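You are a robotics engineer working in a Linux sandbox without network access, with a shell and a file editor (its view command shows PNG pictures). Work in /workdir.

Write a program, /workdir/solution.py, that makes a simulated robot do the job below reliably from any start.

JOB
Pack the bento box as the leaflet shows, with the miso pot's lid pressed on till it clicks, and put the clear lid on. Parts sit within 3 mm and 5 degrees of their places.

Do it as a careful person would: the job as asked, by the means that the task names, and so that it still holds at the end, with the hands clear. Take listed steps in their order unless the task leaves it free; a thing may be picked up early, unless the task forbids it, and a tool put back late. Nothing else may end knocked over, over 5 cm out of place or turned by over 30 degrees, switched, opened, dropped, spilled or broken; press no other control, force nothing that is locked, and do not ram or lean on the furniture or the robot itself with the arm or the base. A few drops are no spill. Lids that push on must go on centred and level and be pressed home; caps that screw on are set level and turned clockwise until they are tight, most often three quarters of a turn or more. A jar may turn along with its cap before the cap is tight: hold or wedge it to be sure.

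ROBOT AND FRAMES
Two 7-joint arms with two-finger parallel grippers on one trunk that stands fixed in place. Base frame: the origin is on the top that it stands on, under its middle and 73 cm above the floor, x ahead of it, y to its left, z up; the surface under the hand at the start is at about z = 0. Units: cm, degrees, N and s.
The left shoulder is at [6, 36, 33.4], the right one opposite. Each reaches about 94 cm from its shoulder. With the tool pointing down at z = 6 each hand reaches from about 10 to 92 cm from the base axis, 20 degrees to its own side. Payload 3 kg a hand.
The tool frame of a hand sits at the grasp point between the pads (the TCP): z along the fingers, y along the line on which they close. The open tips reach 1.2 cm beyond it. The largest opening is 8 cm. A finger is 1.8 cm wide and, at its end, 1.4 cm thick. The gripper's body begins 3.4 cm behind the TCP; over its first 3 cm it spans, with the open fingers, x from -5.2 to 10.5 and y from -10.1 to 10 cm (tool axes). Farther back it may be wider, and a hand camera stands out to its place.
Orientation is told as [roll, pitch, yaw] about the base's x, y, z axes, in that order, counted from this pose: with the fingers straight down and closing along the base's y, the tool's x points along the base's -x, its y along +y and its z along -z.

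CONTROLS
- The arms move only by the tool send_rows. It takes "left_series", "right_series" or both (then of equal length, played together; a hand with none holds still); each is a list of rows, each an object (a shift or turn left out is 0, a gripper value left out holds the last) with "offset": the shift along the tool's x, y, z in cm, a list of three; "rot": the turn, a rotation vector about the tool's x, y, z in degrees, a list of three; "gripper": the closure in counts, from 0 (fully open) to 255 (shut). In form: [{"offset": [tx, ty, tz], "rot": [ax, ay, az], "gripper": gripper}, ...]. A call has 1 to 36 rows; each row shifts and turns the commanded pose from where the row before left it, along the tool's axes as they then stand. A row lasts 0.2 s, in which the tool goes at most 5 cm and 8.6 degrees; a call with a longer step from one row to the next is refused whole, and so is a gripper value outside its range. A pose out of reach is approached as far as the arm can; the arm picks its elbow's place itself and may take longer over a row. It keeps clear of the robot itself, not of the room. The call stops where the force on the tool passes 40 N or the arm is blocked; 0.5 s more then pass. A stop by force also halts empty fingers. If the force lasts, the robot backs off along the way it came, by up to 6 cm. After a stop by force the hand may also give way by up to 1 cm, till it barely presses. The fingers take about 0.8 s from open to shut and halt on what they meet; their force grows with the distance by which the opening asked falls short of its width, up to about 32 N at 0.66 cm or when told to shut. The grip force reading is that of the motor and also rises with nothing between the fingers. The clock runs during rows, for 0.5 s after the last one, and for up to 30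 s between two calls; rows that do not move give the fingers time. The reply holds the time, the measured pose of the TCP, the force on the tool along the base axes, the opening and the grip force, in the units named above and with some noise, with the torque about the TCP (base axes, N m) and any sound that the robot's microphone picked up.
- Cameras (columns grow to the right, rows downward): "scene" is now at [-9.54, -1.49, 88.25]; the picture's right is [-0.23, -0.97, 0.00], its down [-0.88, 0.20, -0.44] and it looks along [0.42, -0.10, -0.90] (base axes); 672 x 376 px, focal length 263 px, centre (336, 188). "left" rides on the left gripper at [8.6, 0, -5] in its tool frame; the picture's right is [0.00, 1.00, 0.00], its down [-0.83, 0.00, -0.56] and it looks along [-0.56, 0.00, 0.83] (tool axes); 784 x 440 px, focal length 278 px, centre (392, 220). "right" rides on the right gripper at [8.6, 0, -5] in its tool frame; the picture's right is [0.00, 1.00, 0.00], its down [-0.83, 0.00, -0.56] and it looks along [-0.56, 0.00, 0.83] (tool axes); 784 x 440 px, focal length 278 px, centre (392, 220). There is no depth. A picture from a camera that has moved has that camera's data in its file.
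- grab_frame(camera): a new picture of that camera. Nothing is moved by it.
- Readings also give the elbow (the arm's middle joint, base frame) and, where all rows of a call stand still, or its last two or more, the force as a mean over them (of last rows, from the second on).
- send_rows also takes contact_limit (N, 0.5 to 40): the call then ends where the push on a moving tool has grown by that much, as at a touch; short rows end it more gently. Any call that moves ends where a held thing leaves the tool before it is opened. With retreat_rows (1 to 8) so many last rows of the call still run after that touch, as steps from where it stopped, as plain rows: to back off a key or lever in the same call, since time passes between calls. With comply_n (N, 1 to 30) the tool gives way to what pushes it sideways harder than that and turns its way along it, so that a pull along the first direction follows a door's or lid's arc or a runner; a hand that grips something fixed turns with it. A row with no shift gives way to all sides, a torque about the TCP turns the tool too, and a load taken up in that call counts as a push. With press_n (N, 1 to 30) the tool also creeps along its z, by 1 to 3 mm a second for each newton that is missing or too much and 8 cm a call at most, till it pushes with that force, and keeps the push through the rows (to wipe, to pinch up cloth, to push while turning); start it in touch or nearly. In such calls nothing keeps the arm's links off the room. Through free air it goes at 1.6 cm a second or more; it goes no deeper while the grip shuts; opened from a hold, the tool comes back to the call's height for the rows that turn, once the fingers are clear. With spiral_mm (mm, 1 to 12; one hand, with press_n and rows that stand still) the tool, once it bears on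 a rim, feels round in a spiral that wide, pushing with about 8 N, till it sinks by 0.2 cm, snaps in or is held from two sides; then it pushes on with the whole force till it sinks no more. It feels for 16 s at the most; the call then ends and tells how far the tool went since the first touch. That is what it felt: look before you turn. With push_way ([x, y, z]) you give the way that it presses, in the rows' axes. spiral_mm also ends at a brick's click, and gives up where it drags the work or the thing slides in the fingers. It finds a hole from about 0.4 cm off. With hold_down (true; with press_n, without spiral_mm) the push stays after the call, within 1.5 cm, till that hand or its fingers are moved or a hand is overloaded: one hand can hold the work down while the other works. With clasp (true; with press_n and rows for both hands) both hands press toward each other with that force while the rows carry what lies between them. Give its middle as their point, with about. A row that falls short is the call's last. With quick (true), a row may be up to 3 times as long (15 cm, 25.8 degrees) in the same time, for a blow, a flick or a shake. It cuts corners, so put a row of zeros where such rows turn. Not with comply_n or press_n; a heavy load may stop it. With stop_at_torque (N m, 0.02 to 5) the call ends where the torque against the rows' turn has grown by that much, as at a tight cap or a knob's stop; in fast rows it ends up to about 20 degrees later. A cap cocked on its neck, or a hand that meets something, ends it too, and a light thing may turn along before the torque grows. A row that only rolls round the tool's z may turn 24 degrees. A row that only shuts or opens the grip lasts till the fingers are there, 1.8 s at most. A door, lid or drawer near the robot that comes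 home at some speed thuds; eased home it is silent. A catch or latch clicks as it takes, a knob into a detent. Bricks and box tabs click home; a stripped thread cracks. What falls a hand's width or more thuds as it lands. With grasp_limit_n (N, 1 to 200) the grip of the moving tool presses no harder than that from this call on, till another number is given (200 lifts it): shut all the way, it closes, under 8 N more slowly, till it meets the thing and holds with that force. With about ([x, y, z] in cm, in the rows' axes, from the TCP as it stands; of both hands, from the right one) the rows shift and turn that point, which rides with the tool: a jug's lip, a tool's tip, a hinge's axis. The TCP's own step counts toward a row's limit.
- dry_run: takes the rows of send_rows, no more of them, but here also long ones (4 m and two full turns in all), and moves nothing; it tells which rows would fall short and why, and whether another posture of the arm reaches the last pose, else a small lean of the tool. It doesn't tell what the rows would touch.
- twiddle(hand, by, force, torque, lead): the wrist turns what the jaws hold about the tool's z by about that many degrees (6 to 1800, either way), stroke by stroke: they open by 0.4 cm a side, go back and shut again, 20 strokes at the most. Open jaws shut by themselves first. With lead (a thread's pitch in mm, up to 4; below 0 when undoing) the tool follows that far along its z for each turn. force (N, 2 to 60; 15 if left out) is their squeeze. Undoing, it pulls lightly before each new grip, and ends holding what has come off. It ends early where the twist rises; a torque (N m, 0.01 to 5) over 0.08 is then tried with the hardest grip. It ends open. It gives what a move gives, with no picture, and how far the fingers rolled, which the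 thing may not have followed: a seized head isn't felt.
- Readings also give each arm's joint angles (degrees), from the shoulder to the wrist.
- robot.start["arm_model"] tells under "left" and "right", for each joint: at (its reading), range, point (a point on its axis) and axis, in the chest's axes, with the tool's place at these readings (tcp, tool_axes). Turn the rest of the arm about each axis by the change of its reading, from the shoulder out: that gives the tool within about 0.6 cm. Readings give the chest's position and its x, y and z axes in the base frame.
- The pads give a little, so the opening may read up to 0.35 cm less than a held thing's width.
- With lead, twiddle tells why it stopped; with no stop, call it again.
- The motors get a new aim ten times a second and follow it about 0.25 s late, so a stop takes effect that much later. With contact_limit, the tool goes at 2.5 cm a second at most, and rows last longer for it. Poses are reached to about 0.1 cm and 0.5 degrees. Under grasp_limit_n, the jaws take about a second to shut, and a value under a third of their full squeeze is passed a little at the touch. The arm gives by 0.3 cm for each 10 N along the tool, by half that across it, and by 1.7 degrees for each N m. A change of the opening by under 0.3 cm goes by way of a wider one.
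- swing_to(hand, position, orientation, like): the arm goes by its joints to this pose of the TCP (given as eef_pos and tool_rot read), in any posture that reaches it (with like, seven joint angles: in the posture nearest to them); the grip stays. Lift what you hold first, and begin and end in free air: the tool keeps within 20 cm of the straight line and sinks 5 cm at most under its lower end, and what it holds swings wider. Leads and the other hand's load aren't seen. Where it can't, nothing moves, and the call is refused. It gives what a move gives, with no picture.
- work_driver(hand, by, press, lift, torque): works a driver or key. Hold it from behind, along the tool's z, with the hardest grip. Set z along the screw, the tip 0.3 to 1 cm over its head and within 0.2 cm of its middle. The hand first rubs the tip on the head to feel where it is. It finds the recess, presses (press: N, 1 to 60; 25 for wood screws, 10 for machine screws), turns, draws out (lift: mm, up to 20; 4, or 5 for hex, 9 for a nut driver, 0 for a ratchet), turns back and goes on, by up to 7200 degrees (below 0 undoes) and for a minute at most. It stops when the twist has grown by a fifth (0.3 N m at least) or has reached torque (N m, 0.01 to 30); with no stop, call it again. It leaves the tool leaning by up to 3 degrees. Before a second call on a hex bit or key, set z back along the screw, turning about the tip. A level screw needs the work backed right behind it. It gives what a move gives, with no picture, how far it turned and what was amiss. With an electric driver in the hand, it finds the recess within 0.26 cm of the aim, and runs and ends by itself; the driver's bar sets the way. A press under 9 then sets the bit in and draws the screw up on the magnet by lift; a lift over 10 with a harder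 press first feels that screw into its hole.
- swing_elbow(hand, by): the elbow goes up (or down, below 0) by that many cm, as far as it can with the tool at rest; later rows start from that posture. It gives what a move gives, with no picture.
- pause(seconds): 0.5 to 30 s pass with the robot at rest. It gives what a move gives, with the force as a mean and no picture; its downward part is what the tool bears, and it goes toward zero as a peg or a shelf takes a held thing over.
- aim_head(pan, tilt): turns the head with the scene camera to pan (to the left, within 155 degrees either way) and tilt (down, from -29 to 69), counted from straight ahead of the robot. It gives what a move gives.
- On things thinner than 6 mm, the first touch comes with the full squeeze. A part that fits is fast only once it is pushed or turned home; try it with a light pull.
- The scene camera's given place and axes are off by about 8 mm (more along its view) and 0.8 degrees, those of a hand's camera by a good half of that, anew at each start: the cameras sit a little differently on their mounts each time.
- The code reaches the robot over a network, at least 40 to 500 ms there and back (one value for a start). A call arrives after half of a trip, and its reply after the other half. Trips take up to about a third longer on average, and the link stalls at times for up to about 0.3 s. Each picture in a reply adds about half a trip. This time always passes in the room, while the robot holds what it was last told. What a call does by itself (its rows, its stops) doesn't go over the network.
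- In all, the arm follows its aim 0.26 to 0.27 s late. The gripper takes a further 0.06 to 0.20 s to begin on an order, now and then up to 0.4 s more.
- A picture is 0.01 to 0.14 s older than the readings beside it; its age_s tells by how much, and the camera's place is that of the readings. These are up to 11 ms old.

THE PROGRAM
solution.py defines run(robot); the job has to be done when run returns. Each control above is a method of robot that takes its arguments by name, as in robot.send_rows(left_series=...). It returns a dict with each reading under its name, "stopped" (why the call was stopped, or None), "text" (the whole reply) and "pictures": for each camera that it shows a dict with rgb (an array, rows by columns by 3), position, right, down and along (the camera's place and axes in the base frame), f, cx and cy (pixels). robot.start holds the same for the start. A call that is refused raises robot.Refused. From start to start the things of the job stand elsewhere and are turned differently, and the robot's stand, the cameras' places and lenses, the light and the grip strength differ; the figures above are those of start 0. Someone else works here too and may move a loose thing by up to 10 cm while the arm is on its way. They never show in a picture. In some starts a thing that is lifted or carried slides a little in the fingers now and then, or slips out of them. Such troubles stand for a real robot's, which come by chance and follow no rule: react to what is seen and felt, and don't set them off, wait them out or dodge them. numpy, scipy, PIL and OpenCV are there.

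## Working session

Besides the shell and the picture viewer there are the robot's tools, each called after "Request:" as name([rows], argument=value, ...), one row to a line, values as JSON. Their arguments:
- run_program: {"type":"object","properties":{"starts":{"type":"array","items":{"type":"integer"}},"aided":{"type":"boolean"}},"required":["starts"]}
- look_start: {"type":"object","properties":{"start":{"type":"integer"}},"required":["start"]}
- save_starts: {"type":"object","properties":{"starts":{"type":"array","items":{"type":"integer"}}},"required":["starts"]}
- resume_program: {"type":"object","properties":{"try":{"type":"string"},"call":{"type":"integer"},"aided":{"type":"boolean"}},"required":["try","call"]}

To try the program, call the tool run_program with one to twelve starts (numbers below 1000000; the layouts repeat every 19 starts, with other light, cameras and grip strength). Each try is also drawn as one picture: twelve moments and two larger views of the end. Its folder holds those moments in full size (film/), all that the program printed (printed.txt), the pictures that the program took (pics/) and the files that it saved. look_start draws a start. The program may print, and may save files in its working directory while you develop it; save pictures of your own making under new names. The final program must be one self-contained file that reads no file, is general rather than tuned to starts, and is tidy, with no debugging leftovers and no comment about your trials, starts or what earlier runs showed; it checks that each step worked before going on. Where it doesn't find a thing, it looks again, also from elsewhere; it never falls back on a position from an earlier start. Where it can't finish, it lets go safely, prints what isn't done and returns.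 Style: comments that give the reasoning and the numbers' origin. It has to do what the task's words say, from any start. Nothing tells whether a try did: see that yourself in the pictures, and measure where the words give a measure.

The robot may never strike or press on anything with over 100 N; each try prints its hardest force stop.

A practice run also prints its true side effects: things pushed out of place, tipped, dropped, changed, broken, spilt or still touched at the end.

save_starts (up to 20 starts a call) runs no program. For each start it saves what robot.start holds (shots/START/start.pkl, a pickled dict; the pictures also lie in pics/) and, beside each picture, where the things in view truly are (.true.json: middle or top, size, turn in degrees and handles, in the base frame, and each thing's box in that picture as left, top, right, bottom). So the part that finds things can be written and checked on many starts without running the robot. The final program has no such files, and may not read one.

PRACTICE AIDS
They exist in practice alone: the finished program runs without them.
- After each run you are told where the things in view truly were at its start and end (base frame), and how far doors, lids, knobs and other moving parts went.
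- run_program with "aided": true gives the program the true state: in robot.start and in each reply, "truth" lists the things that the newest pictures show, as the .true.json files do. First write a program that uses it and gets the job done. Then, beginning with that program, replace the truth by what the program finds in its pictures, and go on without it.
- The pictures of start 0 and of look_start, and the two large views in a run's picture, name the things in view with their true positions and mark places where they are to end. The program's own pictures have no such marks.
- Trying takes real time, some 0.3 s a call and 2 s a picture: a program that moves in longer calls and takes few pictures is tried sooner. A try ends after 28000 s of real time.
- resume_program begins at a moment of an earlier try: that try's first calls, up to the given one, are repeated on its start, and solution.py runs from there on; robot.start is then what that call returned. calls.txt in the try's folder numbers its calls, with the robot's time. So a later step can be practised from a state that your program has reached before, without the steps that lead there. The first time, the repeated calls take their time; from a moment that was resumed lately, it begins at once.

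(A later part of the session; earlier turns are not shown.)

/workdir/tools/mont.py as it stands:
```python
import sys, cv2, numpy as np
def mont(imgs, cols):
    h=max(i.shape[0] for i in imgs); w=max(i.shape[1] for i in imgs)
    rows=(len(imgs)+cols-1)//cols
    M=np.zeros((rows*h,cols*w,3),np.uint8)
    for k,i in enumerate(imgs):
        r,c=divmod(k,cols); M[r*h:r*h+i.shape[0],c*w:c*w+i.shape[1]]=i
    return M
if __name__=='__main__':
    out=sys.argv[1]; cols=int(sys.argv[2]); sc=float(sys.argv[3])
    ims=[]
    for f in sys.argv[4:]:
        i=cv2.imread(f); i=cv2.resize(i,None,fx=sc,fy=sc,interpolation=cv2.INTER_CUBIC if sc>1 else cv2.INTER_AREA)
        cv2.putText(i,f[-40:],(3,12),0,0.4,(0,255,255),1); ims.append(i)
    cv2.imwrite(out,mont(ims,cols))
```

View /workdir/view/a.png

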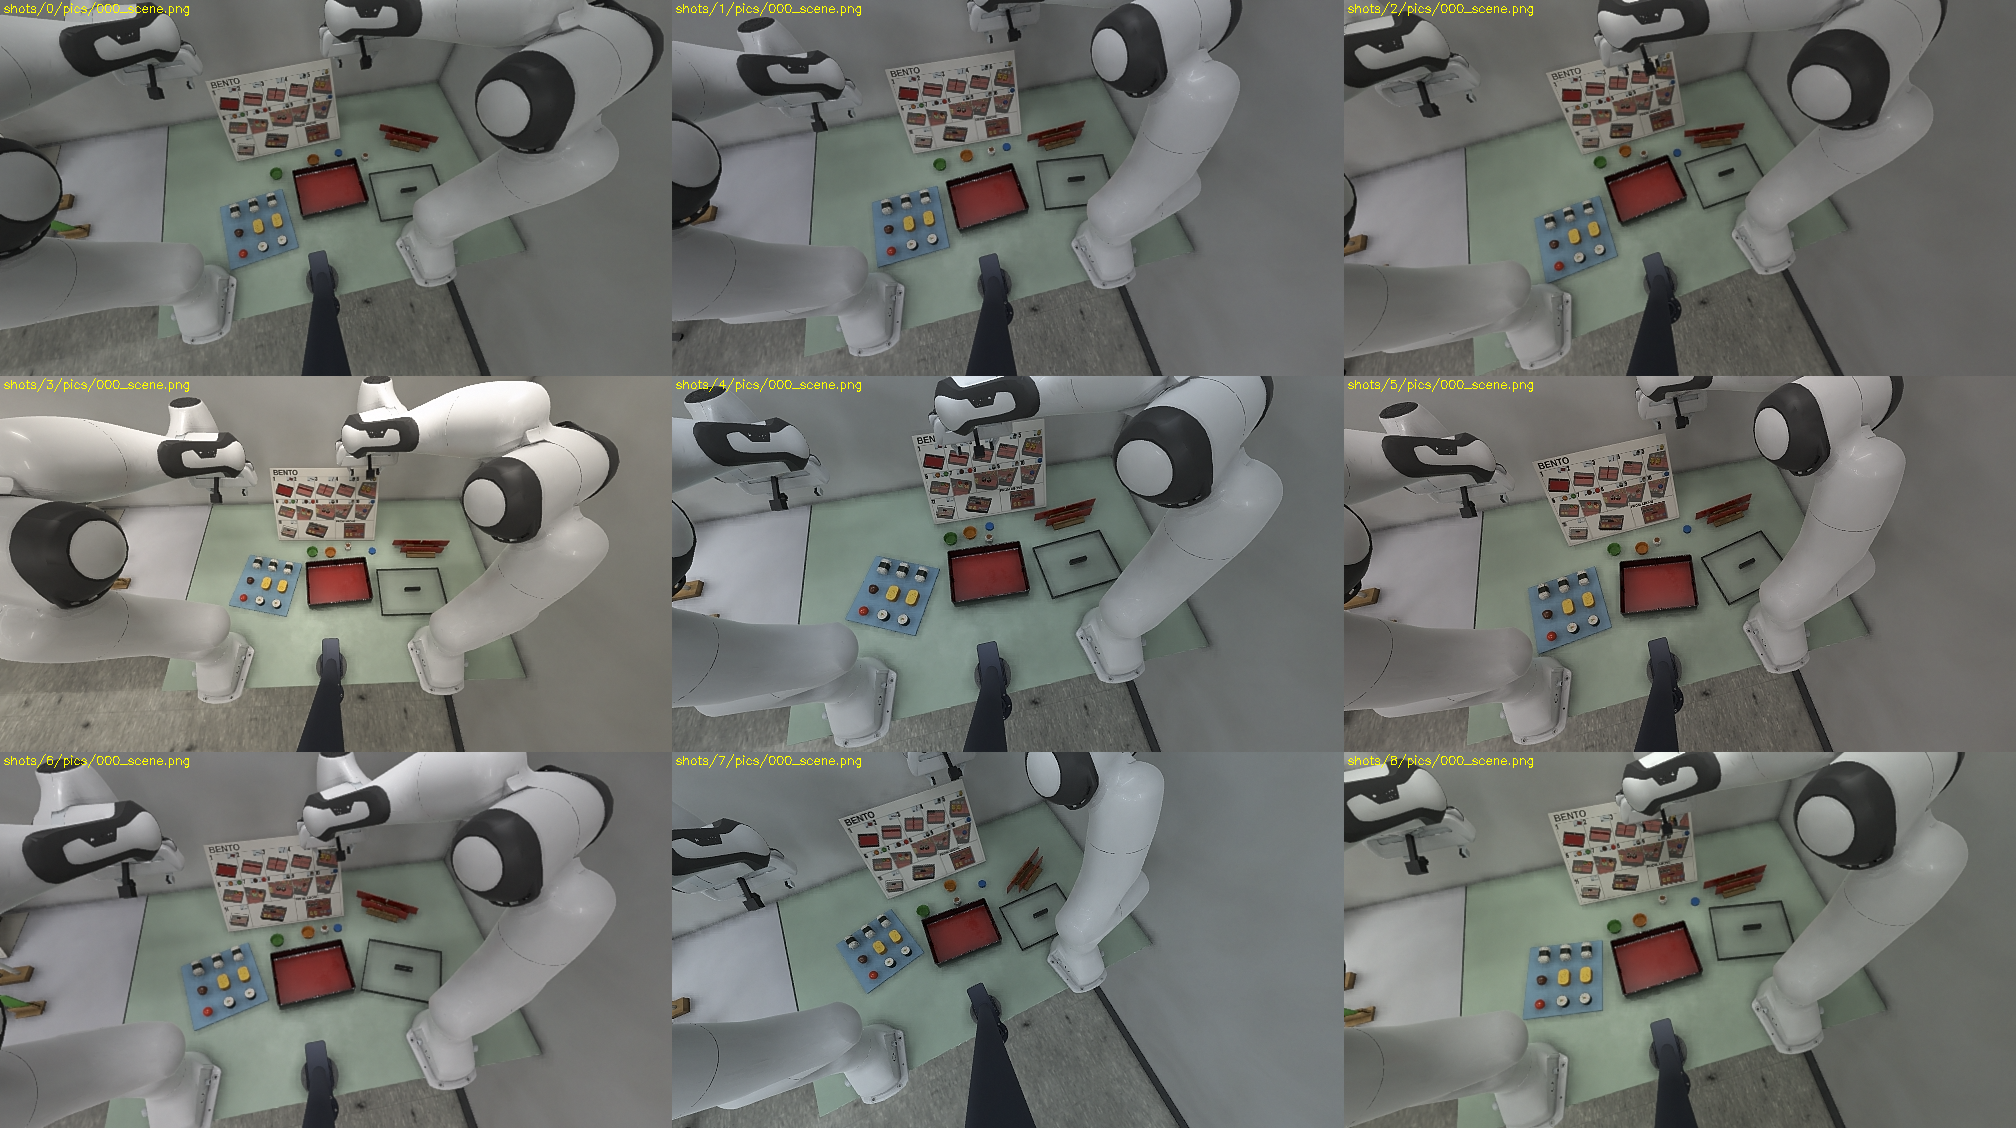

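View /workdir/view/b.png

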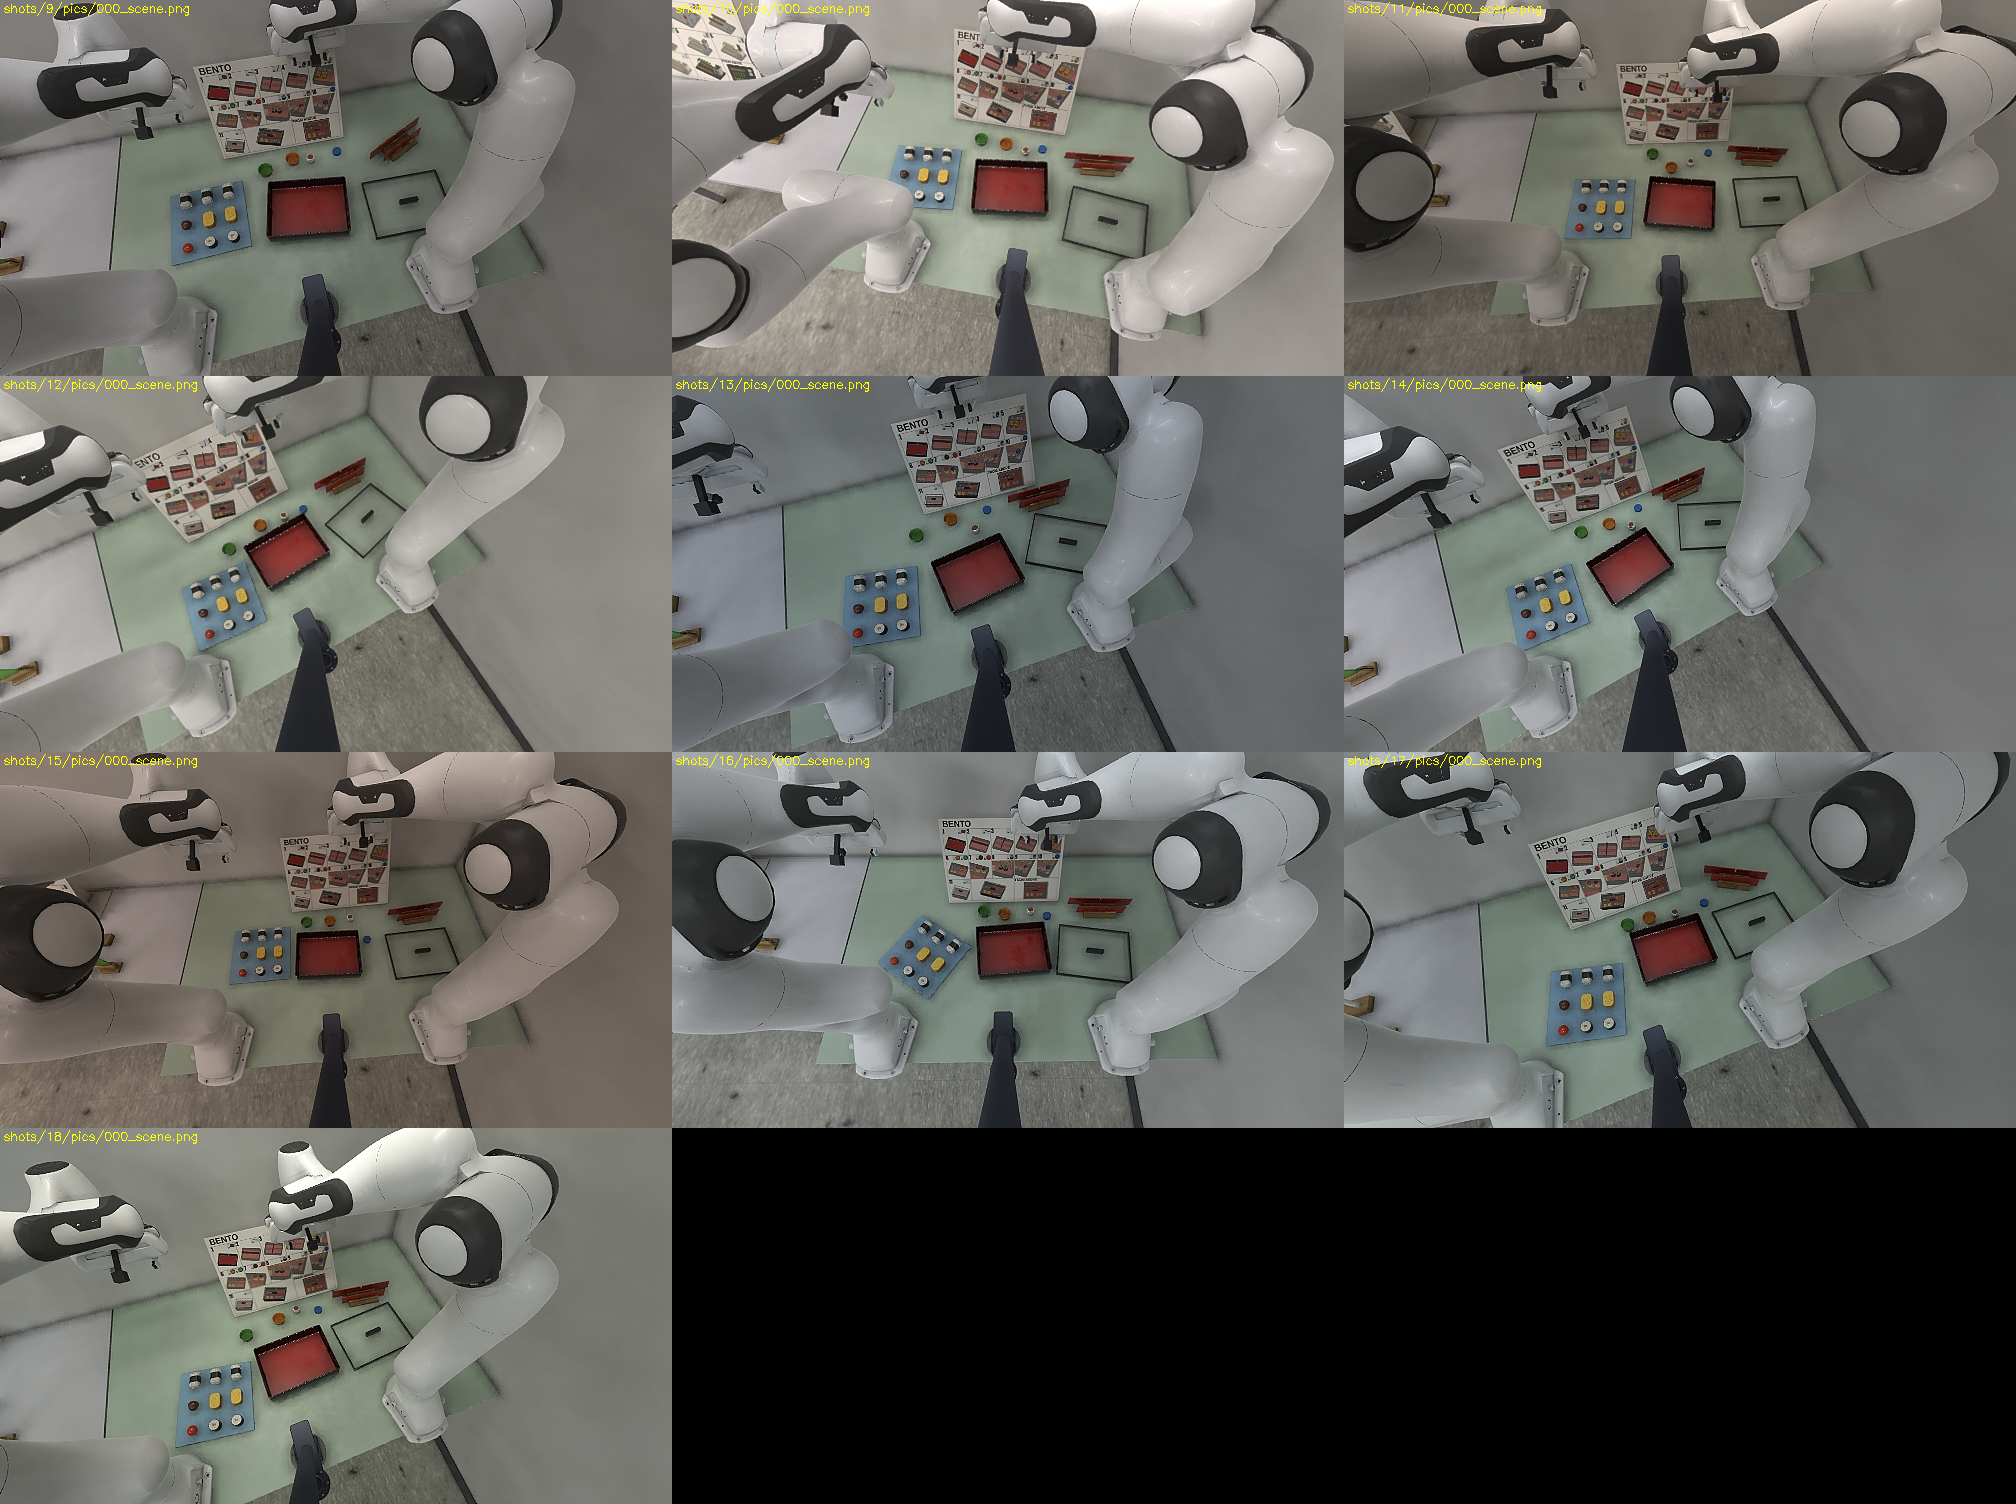

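Request:
look_start(start=3)

```text
clock: 0.0
left_eef_pos: [51.66, 31.85, 30.25]
left_tool_rot: [0.0, 0.0, 0.0]
left_wrist_force: [-0.8, 0.4, -0.1]
left_torque: [0.03, 0.0, 0.02]
left_opening: 7.98
left_gripper_force: 0.2
left_joint angles: [0.5, -13.3, 4.6, 138.0, 1.3, 55.3, 4.2]
left_elbow: [6.88, 35.35, 66.01]
right_eef_pos: [59.51, -13.64, 30.77]
right_tool_rot: [0.0, 0.0, 0.0]
right_wrist_force: [1.1, -0.4, -0.1]
right_torque: [0.03, 0.02, 0.01]
right_opening: 8.01
right_gripper_force: 0.1
right_joint angles: [18.0, 6.7, 4.8, 113.7, -0.7, 59.6, 23.1]
right_elbow: [16.88, -31.68, 63.71]
chest position: [-0.01, 0.0, 33.4]
chest axes: [[1.0, 0.0, 0.0], [0.0, 1.0, 0.0], [0.0, 0.0, 1.0]]
head pan, tilt: [-2.1, 60.5]
pictures: runs/002_start3/pics/000_scene.png, runs/002_start3/pics/000_right.png, runs/002_start3/pics/000_left.png
```

```bash
cd /workdir; ls -R runs; python3 -c "
import cv2
i=cv2.imread('runs/002_start3/pics/000_scene.png'); cv2.imwrite('view/a.png',cv2.resize(i,None,fx=2.4,fy=2.4,interpolation=cv2.INTER_CUBIC))"
```

```text
runs:
002_start3

runs/002_start3:
pics

runs/002_start3/pics:
000_left.json
000_left.png
000_right.json
000_right.png
000_scene.json
000_scene.png
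```

View /workdir/view/a.png

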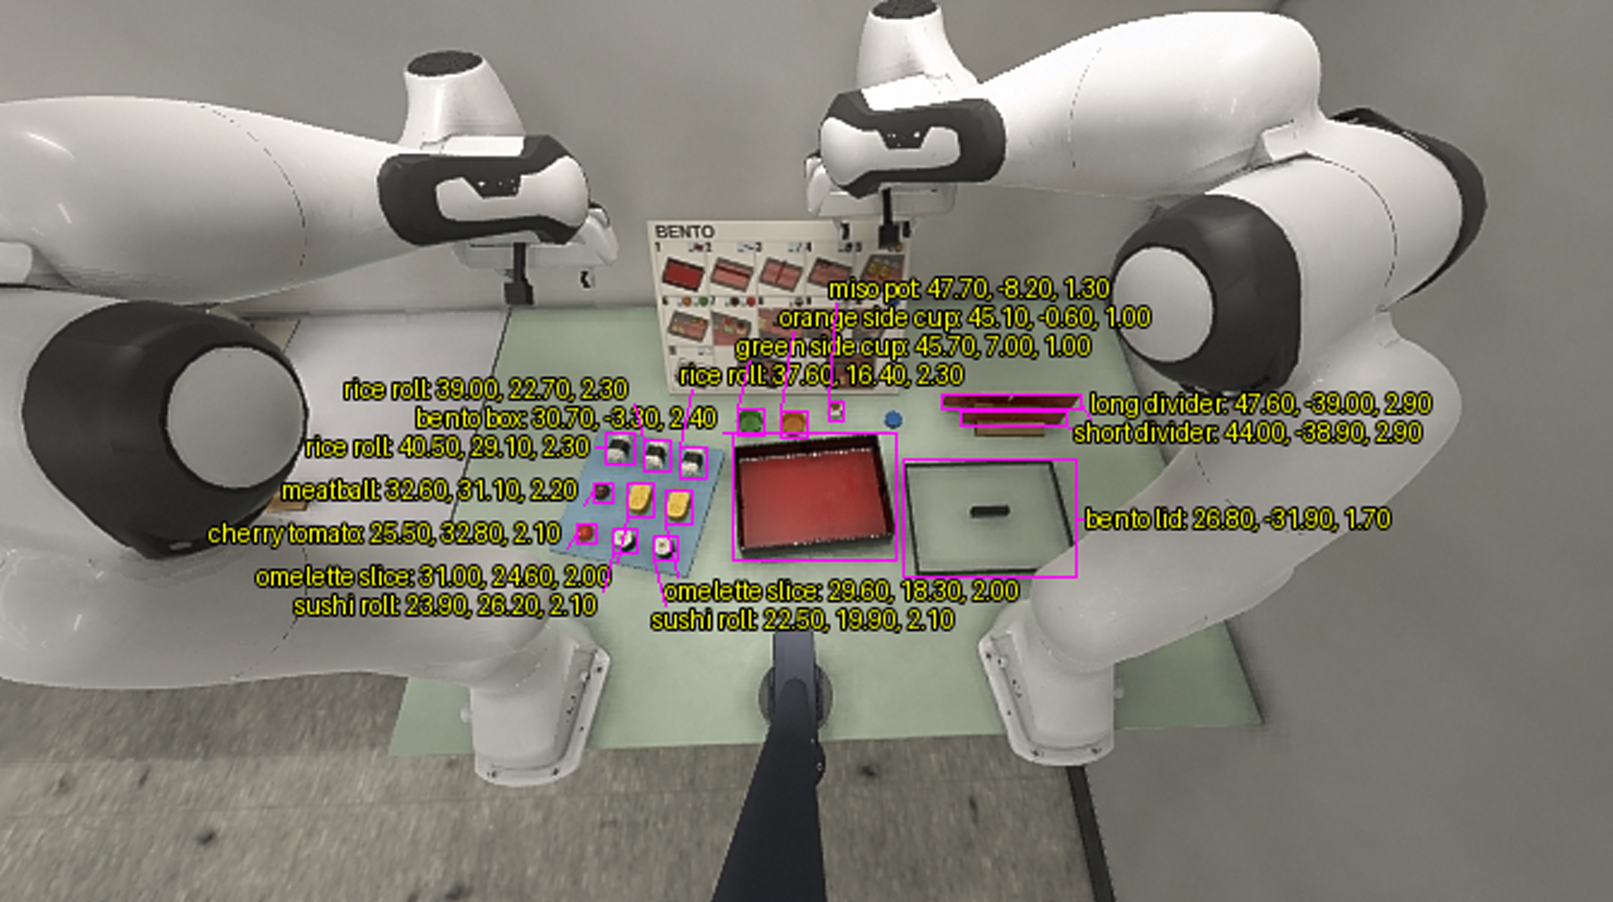

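```bash
cd /workdir; cat > tools/geo.py <<'E'
import numpy as np, json, cv2
def load(p):
    d=json.load(open(p.replace('.png','.json')))
    d={k:(np.array(v,float) if isinstance(v,list) else v) for k,v in d.items()}
    d['rgb']=cv2.imread(p)[:,:,::-1].copy()
    return d
def ray(c,u,v):
    r=c['along']+c['right']*(u-c['cx'])/c['f']+c['down']*(v-c['cy'])/c['f']
    return r/np.linalg.norm(r)
def onz(c,u,v,z):
    r=ray(c,u,v); return c['position']+r*(z-c['position'][2])/r[2]
def tri(obs):
    A=np.zeros((3,3));b=np.zeros(3)
    for c,u,v in obs:
        r=ray(c,u,v);M=np.eye(3)-np.outer(r,r);A+=M;b+=M@c['position']
    return np.linalg.solve(A,b)
def proj(c,P):
    d=np.asarray(P,float)-c['position'];z=d@c['along']
    return np.stack([c['cx']+c['f']*(d@c['right'])/z,c['cy']+c['f']*(d@c['down'])/z],-1)
E
python3 - <<'E'
import sys; sys.path.insert(0,'tools')
from geo import *
R=load('shots/0/pics/000_right.png');L=load('shots/0/pics/000_left.png');S=load('shots/0/pics/000_scene.png')
print('BR',onz(R,424,94,0),'BL',onz(R,757,76,0),onz(L,342,69,0))
print('TR',tri([(R,450,346),(S,329,58)]),'TL',tri([(L,323,325),(S,205,81)]))
print('wall',onz(R,300,229,0),onz(R,122,229,0))
E
```

```text
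BR [ 53.14915609 -17.77095888   0.        ] BL [50.96501122 24.9787853   0.        ] [50.82120487 23.74459159  0.        ]
TR [ 68.59653499 -17.05799428  26.37012148] TL [66.65539909 24.53284184 26.26039896]
wall [ 75.35138931 -38.34686016   0.        ] [ 75.36545091 -69.94060962   0.        ]
```

```bash
cd /workdir; mkdir -p dev; cat > dev/x1.py <<'E'
import numpy as np, time, pickle
from scipy.spatial.transform import Rotation as Rot
R0=np.diag([-1.,1,-1])
def rpy(r=0,p=0,y=0): return Rot.from_euler('xyz',[r,p,y],degrees=True).as_matrix()@R0
class Arm:
    def __init__(s,robot,name):
        s.robot=robot;s.name=name;s.take(robot.start)
    def take(s,r):
        s.last=r;s.p=np.array(r[s.name+'_eef_pos'],float);s.R=rpy(*r[s.name+'_tool_rot'])
    def rows(s,way,step=4.0,turn=8.0,grip=None):
        p,R=s.p,s.R;out=[]
        for q,Q in way:
            q=np.array(q,float);rv=Rot.from_matrix(R.T@Q).as_rotvec()
            n=max(1,int(np.ceil(max(np.linalg.norm(q-p)/step,np.degrees(np.linalg.norm(rv))/turn))))
            for k in range(n):
                Rk=R@Rot.from_rotvec(rv*k/n).as_matrix()
                out.append({'offset':(Rk.T@(q-p)/n).tolist(),'rot':np.degrees(rv/n).tolist()})
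            p,R=q,Q
        if grip is not None: out[0]['gripper']=grip
        return out
    def go(s,way,step=4.0,grip=None,**k):
        rows=s.rows(way,step,grip=grip)
        for i in range(0,len(rows),36):
            t=time.time();r=s.robot.send_rows(**{s.name+'_series':rows[i:i+36]},**k)
            s.take(r)
            print(s.name,'want',np.round(way[-1][0],2),'got',s.p,r[s.name+'_tool_rot'],r['stopped'],list(r['pictures']),'t',r['clock'],round(time.time()-t,1))
            if r['stopped']: break
        return r
def run(robot):
    Rr=Arm(robot,'right');L=Arm(robot,'left')
    n=np.array([-0.86,0,0.51]);up=np.array([0.51,0,0.86])
    Q=rpy(0,-25,0)
    def pose(y,h,d):
        c=np.array([52.2-0.05*(y-3),y,0])+up*h+n*d
        return c-Q@np.array([8.6,0,-5]),Q
    L.go([((35,45,35),R0)])
    r=Rr.go([((38,-10,35),R0),pose(3,17,26)])
    print(r['text']);print({k:v for k,v in r.items() if k not in('pictures','text')})
    for y,h in [(-11,6),(-9,7),(3,6),(15,7),(15,15),(3,15),(-10,15),(-10,23),(3,23),(15,23)]:
        Rr.go([pose(y,h,14)])
    Rr.go([pose(3,23,22),((36,-9,22),R0)])
    # straight-down camera over the things
    D=rpy(0,34,0)
    def cam(x,y,z,yaw=0,pitch=34):
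        Q=rpy(0,pitch,yaw);return np.array([x,y,z])-Q@np.array([8.6,0,-5]),Q
    Rr.go([((33,-9,14),R0)])
    Rr.go([cam(30,-9,24)])
    Rr.go([cam(24,-37,22)])
    Rr.go([((44,-43,16),rpy(0,0,-28))])
    Rr.go([((44,-43,9),rpy(0,0,-28))])
    Rr.go([((40,-41,14),rpy(0,0,-28))])
    Rr.go([((41.5,-25.3,14),R0),((41.5,-25.3,6),R0)])
    Rr.go([((44,-16,6),R0)])
    Rr.go([((44,-5,7),R0)])
    Rr.go([((40,-25,25),R0)])
    L.go([((24,18,14),R0)])
    L.go([((22,18,7),R0)])
E
cp dev/x1.py solution.py
```

```text
(no output)
```

Request:
run_program(starts=[0], aided=true)

```text
start 0: the program ran to its end; ended at 43 s after 25 calls; force stops 0; side effects: none; picture: runs/003_start0/film.png
truly, at the start (base frame, cm): bento box middle [30.8, -8.9, 2.4], turned -89.0 degrees; long divider middle [47.5, -44.8, 2.9], turned -118.0 degrees; short divider middle [44.4, -43.1, 2.9], turned -118.0 degrees; rice roll middle [29.2, 25.2, 2.3], turned -84.0 degrees; rice roll middle [29.9, 18.7, 2.3], turned -84.0 degrees; rice roll middle [30.7, 12.2, 2.3], turned -84.0 degrees; omelette slice middle [21.8, 17.8, 2.0], turned -84.0 degrees; omelette slice middle [22.5, 11.3, 2.0], turned -84.0 degrees; sushi roll middle [14.5, 17.0, 2.1], turned -84.0 degrees; sushi roll middle [15.3, 10.5, 2.1], turned -84.0 degrees; cherry tomato middle [13.8, 23.6, 2.1], turned -84.0 degrees; meatball middle [21.0, 24.4, 2.2], turned -84.0 degrees; green side cup middle [41.4, 9.5, 1.0], turned -74.0 degrees; orange side cup middle [44.4, -5.3, 1.0], turned -86.0 degrees; miso pot middle [41.5, -25.3, 1.3], turned -78.0 degrees; bento lid middle [23.9, -36.9, 1.7], turned -93.0 degrees
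truly, at the end (base frame, cm): bento box middle [30.8, -8.9, 2.4], turned -89.0 degrees; long divider middle [47.5, -44.8, 2.9], turned -118.0 degrees; short divider middle [44.4, -43.1, 2.9], turned -118.0 degrees; rice roll middle [29.2, 25.2, 2.3], turned -84.0 degrees; rice roll middle [30.7, 12.2, 2.3], turned -84.0 degrees; omelette slice middle [22.5, 11.3, 2.0], turned -84.0 degrees; sushi roll middle [15.3, 10.5, 2.1], turned -84.0 degrees; green side cup middle [41.4, 9.5, 1.0], turned -74.0 degrees; orange side cup middle [44.4, -5.3, 1.0], turned -86.0 degrees; miso pot middle [41.5, -25.3, 1.3], turned -78.0 degrees; bento lid middle [23.9, -36.9, 1.7], turned -93.0 degrees; pot lid middle [46.0, -15.7, 0.6], turned 103.0 degrees; prep board middle [22.4, 18.4, 0.4], turned -84.0 degrees; divider stand middle [46.0, -44.0, 1.1], turned -118.0 degrees; leaflet middle [61.2, 3.4, 13.3], turned -87.0 degrees
ot_top_z': [0.0, 2.1]}, {'name': 'orange side cup', 'centre': [44.4, -5.3, 1.0], 'size': [4.8, 4.7, 2.1], 'yaw': -86.0, 'tilt': 0, 'foot_top_z': [0.0, 2.1]}, {'name': 'miso pot', 'centre': [41.5, -25.3, 1.3], 'size': [2.8, 2.8, 2.6], 'yaw': -78.0, 'tilt': 0, 'foot_top_z': [0.0, 2.6]}, {'name': 'bento lid', 'centre': [23.9, -36.9, 1.7], 'size': [25.4, 19.4, 3.3], 'yaw': -93.0, 'tilt': 0, 'foot_top_z': [0.0, 3.3]}]}
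right want [ 53.83 -11.    11.4 ] got [ 54.3  -10.97  11.35] [0.0, -25.3, 0.3] None [] t 6.9 1.7
right want [54.24 -9.   12.26] got [54.2  -8.98 12.2 ] [0.0, -24.6, 0.1] None [] t 7.8 0.6
right want [53.13  3.   11.4 ] got [53.18  3.2  11.43] [-0.2, -25.1, 0.1] None [] t 9.3 0.8
right want [53.04 15.   12.26] got [52.9  14.55 12.31] [-0.3, -25.0, 0.1] None [] t 10.5 0.7
right want [57.12 15.   19.14] got [57.17 15.11 19.06] [0.3, -25.1, -0.5] None [] t 11.8 1.1
right want [57.72  3.   19.14] got [57.74  2.99 19.03] [0.3, -25.0, 0.3] None [] t 13.3 0.8
right want [ 58.37 -10.    19.14] got [ 58.48 -10.04  19.28] [-0.3, -25.0, -0.3] None [] t 15.5 1.0
right want [ 62.45 -10.    26.02] got [ 62.44 -10.15  26.1 ] [0.3, -25.2, 0.1] None [] t 17.3 0.9
right want [61.8   3.   26.02] got [61.77  3.24 26.13] [-0.4, -24.9, 0.1] None [] t 18.9 1.4
right want [61.2  15.   26.02] got [61.16 14.88 25.83] [-0.1, -25.0, -0.3] None [] t 20.2 0.7
right want [36 -9 22] got [36.04 -9.02 21.87] [0.6, -0.2, 0.4] None [] t 22.9 1.3
right want [33 -9 14] got [32.95 -9.11 13.98] [-0.2, 0.2, -0.1] None [] t 24.2 1.1
right want [34.33 -9.   15.05] got [34.43 -8.94 15.1 ] [-0.1, 34.1, 0.2] None [] t 25.8 0.8
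right want [ 28.33 -37.    13.05] got [ 28.07 -37.02  13.15] [0.1, 34.1, -0.4] None [] t 28.1 1.3
right want [ 44 -43  16] got [ 44.38 -42.86  16.16] [-0.1, 0.1, -28.0] None [] t 30.0 1.5
right want [ 44 -43   9] got [ 43.92 -42.97   8.96] [0.0, -0.3, -27.8] None [] t 31.0 0.6
right want [ 40 -41  14] got [ 39.75 -41.22  13.99] [0.0, -0.2, -28.0] None [] t 32.1 0.6
right want [ 41.5 -25.3   6. ] got [ 41.85 -25.01   6.09] [0.0, 0.3, 0.2] None [] t 34.2 1.1
right want [ 44 -16   6] got [ 43.97 -16.05   5.82] [0.0, -0.1, 0.0] None [] t 35.5 1.2
right want [44 -5  7] got [43.87 -5.07  7.07] [-0.1, -0.2, -0.2] None [] t 36.8 0.7
right want [ 40 -25  25] got [ 39.89 -25.12  24.87] [0.2, 0.0, -0.1] None [] t 38.9 1.1
left want [24 18 14] got [28.47 28.6  22.21] [0.2, -0.1, 0.0] None [] t 41.6 1.6
left want [22 18  7] got [28.45 28.58 22.2 ] [0.0, 0.0, 0.0] None [] t 42.5 1.1
```

```bash
cd /workdir; python3 - <<'E'
s=open('dev/x1.py').read()
s=s.replace("""            if r['stopped']: break
        return r""","""            if r['stopped']: break
        r=s.robot.send_rows(**{s.name+'_series':[{},{}]}) if False else s.robot.pause(seconds=0.6)
        print('    after pause',r[s.name+'_eef_pos'],r[s.name+'_tool_rot']);s.take(r)
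        t=time.time();g=s.robot.grab_frame(camera=s.name);print('    grab',round(time.time()-t,1),g['clock'],list(g.keys()) if not hasattr(s,'k') else '');s.k=1
        return r""")
s=s.replace("print(r['text']);print({k:v for k,v in r.items() if k not in('pictures','text')})","print(r['text']);print([k for k in r])")
s=s.replace("""    L.go([((24,18,14),R0)])
    L.go([((22,18,7),R0)])
""","""    print(robot.dry_run(left_series=[{'offset':[11,-27,21]}])['text'])
    Rr.go([((24,18,25),R0),((24,18,14),R0)])
    Rr.go([((22,18,7),R0)])
    Rr.go([((30,18,8),R0)])
    Rr.go([((15,18,7),R0)])
    g=robot.grab_frame(camera='scene')
    pickle.dump(g['truth'],open('truth.pkl','wb'))
""").replace("L.go([((35,45,35),R0)])","L.go([((45,55,35),R0)])")
open('solution.py','w').write(s)
E
```

```text
(no output)
```

Request:
run_program(starts=[0], aided=true)

```text
start 0: the program crashed; ended at 4 s after 3 calls; force stops 0; side effects: none; picture: runs/004_start0/film.png
truly, at the start (base frame, cm): bento box middle [30.8, -8.9, 2.4], turned -89.0 degrees; long divider middle [47.5, -44.8, 2.9], turned -118.0 degrees; short divider middle [44.4, -43.1, 2.9], turned -118.0 degrees; rice roll middle [29.2, 25.2, 2.3], turned -84.0 degrees; rice roll middle [29.9, 18.7, 2.3], turned -84.0 degrees; rice roll middle [30.7, 12.2, 2.3], turned -84.0 degrees; omelette slice middle [21.8, 17.8, 2.0], turned -84.0 degrees; omelette slice middle [22.5, 11.3, 2.0], turned -84.0 degrees; sushi roll middle [14.5, 17.0, 2.1], turned -84.0 degrees; sushi roll middle [15.3, 10.5, 2.1], turned -84.0 degrees; cherry tomato middle [13.8, 23.6, 2.1], turned -84.0 degrees; meatball middle [21.0, 24.4, 2.2], turned -84.0 degrees; green side cup middle [41.4, 9.5, 1.0], turned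 -74.0 degrees; orange side cup middle [44.4, -5.3, 1.0], turned -86.0 degrees; miso pot middle [41.5, -25.3, 1.3], turned -78.0 degrees; bento lid middle [23.9, -36.9, 1.7], turned -93.0 degrees
truly, at the end (base frame, cm): bento box middle [30.8, -8.9, 2.4], turned -89.0 degrees; long divider middle [47.5, -44.8, 2.9], turned -118.0 degrees; short divider middle [44.4, -43.1, 2.9], turned -118.0 degrees; rice roll middle [29.2, 25.2, 2.3], turned -84.0 degrees; rice roll middle [29.9, 18.7, 2.3], turned -84.0 degrees; rice roll middle [30.7, 12.2, 2.3], turned -84.0 degrees; omelette slice middle [21.8, 17.8, 2.0], turned -84.0 degrees; omelette slice middle [22.5, 11.3, 2.0], turned -84.0 degrees; sushi roll middle [14.5, 17.0, 2.1], turned -84.0 degrees; sushi roll middle [15.3, 10.5, 2.1], turned -84.0 degrees; cherry tomato middle [13.8, 23.6, 2.1], turned -84.0 degrees; meatball middle [21.0, 24.4, 2.2], turned -84.0 degrees; green side cup middle [41.4, 9.5, 1.0], turned -74.0 degrees; orange side cup middle [44.4, -5.3, 1.0], turned -86.0 degrees; miso pot middle [41.5, -25.3, 1.3], turned -78.0 degrees; bento lid middle [23.9, -36.9, 1.7], turned -93.0 degrees
left want [45 55 35] got [44.81 54.88 35.02] [-0.2, -0.1, 0.0] None [] t 2.0 2.3
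    after pause [44.83, 54.86, 35.02] [0.0, 0.0, 0.0]
Traceback (most recent call last):
  File "solution.py", line 39, in run
    L.go([((45,55,35),R0)])
    ~~~~^^^^^^^^^^^^^^^^^^^
  File "solution.py", line 30, in go
    t=time.time();g=s.robot.grab_frame(camera=s.name);print('    grab',round(time.time()-t,1),g['clock'],list(g.keys()) if not hasattr(s,'k') else '');s.k=1
                                                                                              ~^^^^^^^^^
KeyError: 'clock'
```

```bash
cd /workdir; ls runs/004_start0 runs/004_start0/pics | head -30; head -60 runs/004_start0/printed.txt | cut -c1-400
```

```text
runs/004_start0:
calls.txt
film
film.png
pics
printed.txt
solution.py

runs/004_start0/pics:
000_left.json
000_left.png
000_right.json
000_right.png
000_scene.json
000_scene.png
003_left.json
003_left.png
left want [45 55 35] got [44.81 54.88 35.02] [-0.2, -0.1, 0.0] None [] t 2.0 2.3
    after pause [44.83, 54.86, 35.02] [0.0, 0.0, 0.0]
Traceback (most recent call last):
  File "solution.py", line 39, in run
    L.go([((45,55,35),R0)])
    ~~~~^^^^^^^^^^^^^^^^^^^
  File "solution.py", line 30, in go
    t=time.time();g=s.robot.grab_frame(camera=s.name);print('    grab',round(time.time()-t,1),g['clock'],list(g.keys()) if not hasattr(s,'k') else '');s.k=1
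                                                                                              ~^^^^^^^^^
KeyError: 'clock'
```

```bash
cd /workdir; sed -i "s/g\['clock'\],//" solution.py; echo "    print('\n'*3+' '*1500)" >> solution.py
```

```text
(no output)
```

Request:
run_program(starts=[0], aided=true)

```text
start 0: the program ran to its end; ended at 88 s after 83 calls; force stops 0; side effects: none; picture: runs/005_start0/film.png
truly, at the start (base frame, cm): bento box middle [30.8, -8.9, 2.4], turned -89.0 degrees; long divider middle [47.5, -44.8, 2.9], turned -118.0 degrees; short divider middle [44.4, -43.1, 2.9], turned -118.0 degrees; rice roll middle [29.2, 25.2, 2.3], turned -84.0 degrees; rice roll middle [29.9, 18.7, 2.3], turned -84.0 degrees; rice roll middle [30.7, 12.2, 2.3], turned -84.0 degrees; omelette slice middle [21.8, 17.8, 2.0], turned -84.0 degrees; omelette slice middle [22.5, 11.3, 2.0], turned -84.0 degrees; sushi roll middle [14.5, 17.0, 2.1], turned -84.0 degrees; sushi roll middle [15.3, 10.5, 2.1], turned -84.0 degrees; cherry tomato middle [13.8, 23.6, 2.1], turned -84.0 degrees; meatball middle [21.0, 24.4, 2.2], turned -84.0 degrees; green side cup middle [41.4, 9.5, 1.0], turned -74.0 degrees; orange side cup middle [44.4, -5.3, 1.0], turned -86.0 degrees; miso pot middle [41.5, -25.3, 1.3], turned -78.0 degrees; bento lid middle [23.9, -36.9, 1.7], turned -93.0 degrees
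truly, at the end (base frame, cm): bento box middle [30.8, -8.9, 2.4], turned -89.0 degrees; rice roll middle [29.2, 25.2, 2.3], turned -84.0 degrees; rice roll middle [29.9, 18.7, 2.3], turned -84.0 degrees; rice roll middle [30.7, 12.2, 2.3], turned -84.0 degrees; omelette slice middle [19.7, 15.6, 2.0], turned -82.0 degrees; omelette slice middle [22.5, 11.3, 2.0], turned -84.0 degrees; sushi roll middle [14.5, 17.0, 2.1], turned -84.0 degrees; sushi roll middle [15.3, 10.5, 2.1], turned -84.0 degrees; cherry tomato middle [13.8, 23.6, 2.1], turned -84.0 degrees; meatball middle [21.0, 24.4, 2.2], turned -84.0 degrees; green side cup middle [41.4, 9.5, 1.0], turned -74.0 degrees; miso pot middle [41.5, -25.3, 1.3], turned -78.0 degrees; bento lid middle [23.9, -36.9, 1.7], turned -93.0 degrees; pot lid middle [46.0, -15.7, 0.6], turned 103.0 degrees; prep board middle [22.4, 18.4, 0.4], turned -84.0 degrees; cup divider middle [33.8, 78.5, 6.3], turned -90.0 degrees
ter pause [43.99, -16.0, 5.89] [0.0, -0.2, -0.1]
    grab 0.9 
right want [44 -5  7] got [43.95 -5.    7.01] [-0.1, -0.1, 0.0] None [] t 68.9 0.9
    after pause [43.93, -5.01, 7.04] [0.0, 0.3, -0.1]
    grab 1.1 
right want [ 40 -25  25] got [ 39.78 -25.    24.92] [-0.1, 0.0, 0.1] None [] t 72.8 1.6
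    after pause [39.77, -25.01, 24.93] [0.0, -0.1, 0.1]
    grab 0.9 
every row is in reach
right want [24 18 14] got [24.25 17.95 13.83] [0.0, -0.1, 0.2] None [] t 78.2 2.8
    after pause [24.27, 17.91, 13.82] [0.0, -0.1, 0.2]
    grab 1.0 
right want [22 18  7] got [21.87 18.11  7.14] [-0.1, 0.0, -0.4] None [] t 80.8 1.2
    after pause [21.89, 18.08, 7.13] [-0.1, 0.0, -0.4]
    grab 1.1 
right want [30 18  8] got [29.98 18.14  7.89] [-0.2, 0.1, 0.2] None [] t 83.5 0.9
    after pause [29.98, 18.13, 7.91] [-0.2, 0.0, 0.2]
    grab 1.0 
right want [15 18  7] got [15.09 17.91  6.99] [0.1, 0.0, -0.1] None [] t 86.5 1.3
    after pause [15.1, 17.92, 6.98] [0.1, 0.2, -0.1]
    grab 1.0
```

```bash
cd /workdir; ls runs/005_start0/pics/*.png | xargs -n1 basename | tr '\n' ' '; head -50 runs/005_start0/printed.txt | cut -c1-300; grep -n -i -A3 "short\|reach" runs/005_start0/printed.txt | cut -c1-600
```

```text
000_left.png 000_right.png 000_scene.png 003_left.png 007_right.png 010_right.png 014_right.png 017_right.png 021_right.png 024_right.png 028_right.png 031_right.png 035_right.png 038_right.png 042_right.png 046_right.png 049_right.png 053_right.png 056_right.png 060_right.png 063_right.png 067_right.png 070_right.png 074_right.png 077_right.png 081_right.png 086_right.png 089_right.png 093_right.png 096_right.png 097_scene.png left want [45 55 35] got [44.81 54.88 35.02] [-0.2, -0.1, 0.0] None [] t 2.0 1.5
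    after pause [44.83, 54.86, 35.02] [0.0, 0.0, 0.0]
    grab 1.3 ['stopped', 'text', 'taken', 'truth', 'pictures']
right want [48.42  3.   26.98] got [48.24  2.85 27.13] [0.2, -25.0, 0.1] None [] t 7.2 1.9
    after pause [48.24, 2.86, 27.13] [0.2, -25.0, 0.1]
    grab 0.9 ['stopped', 'text', 'taken', 'truth', 'pictures']
clock: 8.4
left_eef_pos: [44.82, 54.85, 35.02]
left_tool_rot: [0.0, 0.0, 0.0]
left_wrist_force: [0.2, 0.1, 0.6]
left_mean force: [0.17, -0.12, 0.06]
left_torque: [-0.01, 0.0, -0.03]
left_opening: 8.0
left_gripper_force: 0.0
left_joint angles: [-8.3, -21.9, -16.3, 138.0, -6.7, 63.3, -20.3]
left_elbow: [1.28, 37.88, 65.66]
right_eef_pos: [48.24, 2.86, 27.13]
right_tool_rot: [0.2, -25.0, 0.1]
right_wrist_force: [0.0, -0.3, -0.2]
right_mean force: [0.08, 0.26, 0.21]
right_torque: [0.01, -0.04, 0.01]
right_opening: 7.98
right_gripper_force: 0.1
right_joint angles: [12.6, 2.9, 32.3, 130.2, -35.0, 33.8, 71.5]
right_elbow: [13.2, -29.65, 64.46]
chest position: [-0.0, -0.01, 33.39]
chest axes: [[1.0, 0.0, 0.0], [0.0, 1.0, 0.0], [0.0, 0.0, 1.0]]
head pan, tilt: [-13.0, 64.1]
['stopped', 'text', 'clock', 'left_eef_pos', 'left_tool_rot', 'left_wrist_force', 'left_mean force', 'left_torque', 'left_opening', 'left_gripper_force', 'left_joint angles', 'left_elbow', 'right_eef_pos', 'right_tool_rot', 'right_wrist_force', 'right_mean force', 'right_torque', 'right_opening', 'r
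right want [ 53.83 -11.    11.4 ] got [ 54.04 -10.95  11.37] [-0.3, -24.9, -0.1] None [] t 10.7 1.3
    after pause [54.04, -10.97, 11.37] [-0.4, -24.9, -0.1]
    grab 0.9 
right want [54.24 -9.   12.26] got [54.22 -8.94 12.19] [0.2, -25.0, 0.1] None [] t 13.9 0.9
    after pause [54.23, -8.94, 12.2] [0.2, -25.0, 0.1]
    grab 0.9 
right want [53.13  3.   11.4 ] got [53.11  3.16 11.4 ] [0.0, -25.0, 0.1] None [] t 16.9 0.9
    after pause [53.09, 3.15, 11.38] [0.2, -25.0, 0.1]
    grab 0.9 
right want [53.04 15.   12.26] got [52.91 14.61 12.33] [-0.4, -25.1, -0.3] None [] t 19.7 1.1
    after pause [52.9, 14.63, 12.34] [-0.1, -25.3, -0.3]
    grab 0.9 
right want [57.12 15.   19.14] got [57.25 15.19 19.05] [0.0, -24.7, -0.2] None [] t 22.4 0.8
    after pause [57.21, 15.2, 19.06] [0.0, -24.8, -0.2]
    grab 0.9 
right want [57.72  3.   19.14] got [57.75  2.99 19.  ] [0.1, -24.9, 0.3] None [] t 25.5 0.9
    after pause [57.8, 2.93, 18.97] [0.0, -24.8, 0.3]
    grab 0.8 
right want [ 58.37 -10.    19.14] got [ 58.46 -10.    19.33] [0.3, -25.1, -0.1] None [] t 28.4 0.9
    after pause [58.47, -9.99, 19.33] [0.1, -25.0, -0.1]
    grab 0.9 
93:every row is in reach
94-right want [24 18 14] got [24.25 17.95 13.83] [0.0, -0.1, 0.2] None [] t 78.2 2.8
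95-    after pause [24.27, 17.91, 13.82] [0.0, -0.1, 0.2]
96-    grab 1.0 
```

```bash
cd /workdir; python3 - <<'E'
import sys; sys.path.insert(0,'tools')
from geo import *
from mont import mont
P='runs/005_start0/pics/%03d_right.png'
ims=[cv2.rotate(cv2.imread(P%k),cv2.ROTATE_180) for k in [7,10,14,17,21,24,28,31,35,38,42]]
cv2.imwrite('view/a.png',cv2.resize(ims[0],None,fx=2,fy=2,interpolation=cv2.INTER_CUBIC))
cv2.imwrite('view/b.png',cv2.resize(ims[2][60:380,100:700],None,fx=3,fy=3,interpolation=cv2.INTER_CUBIC))
E
```

```text
(no output)
```

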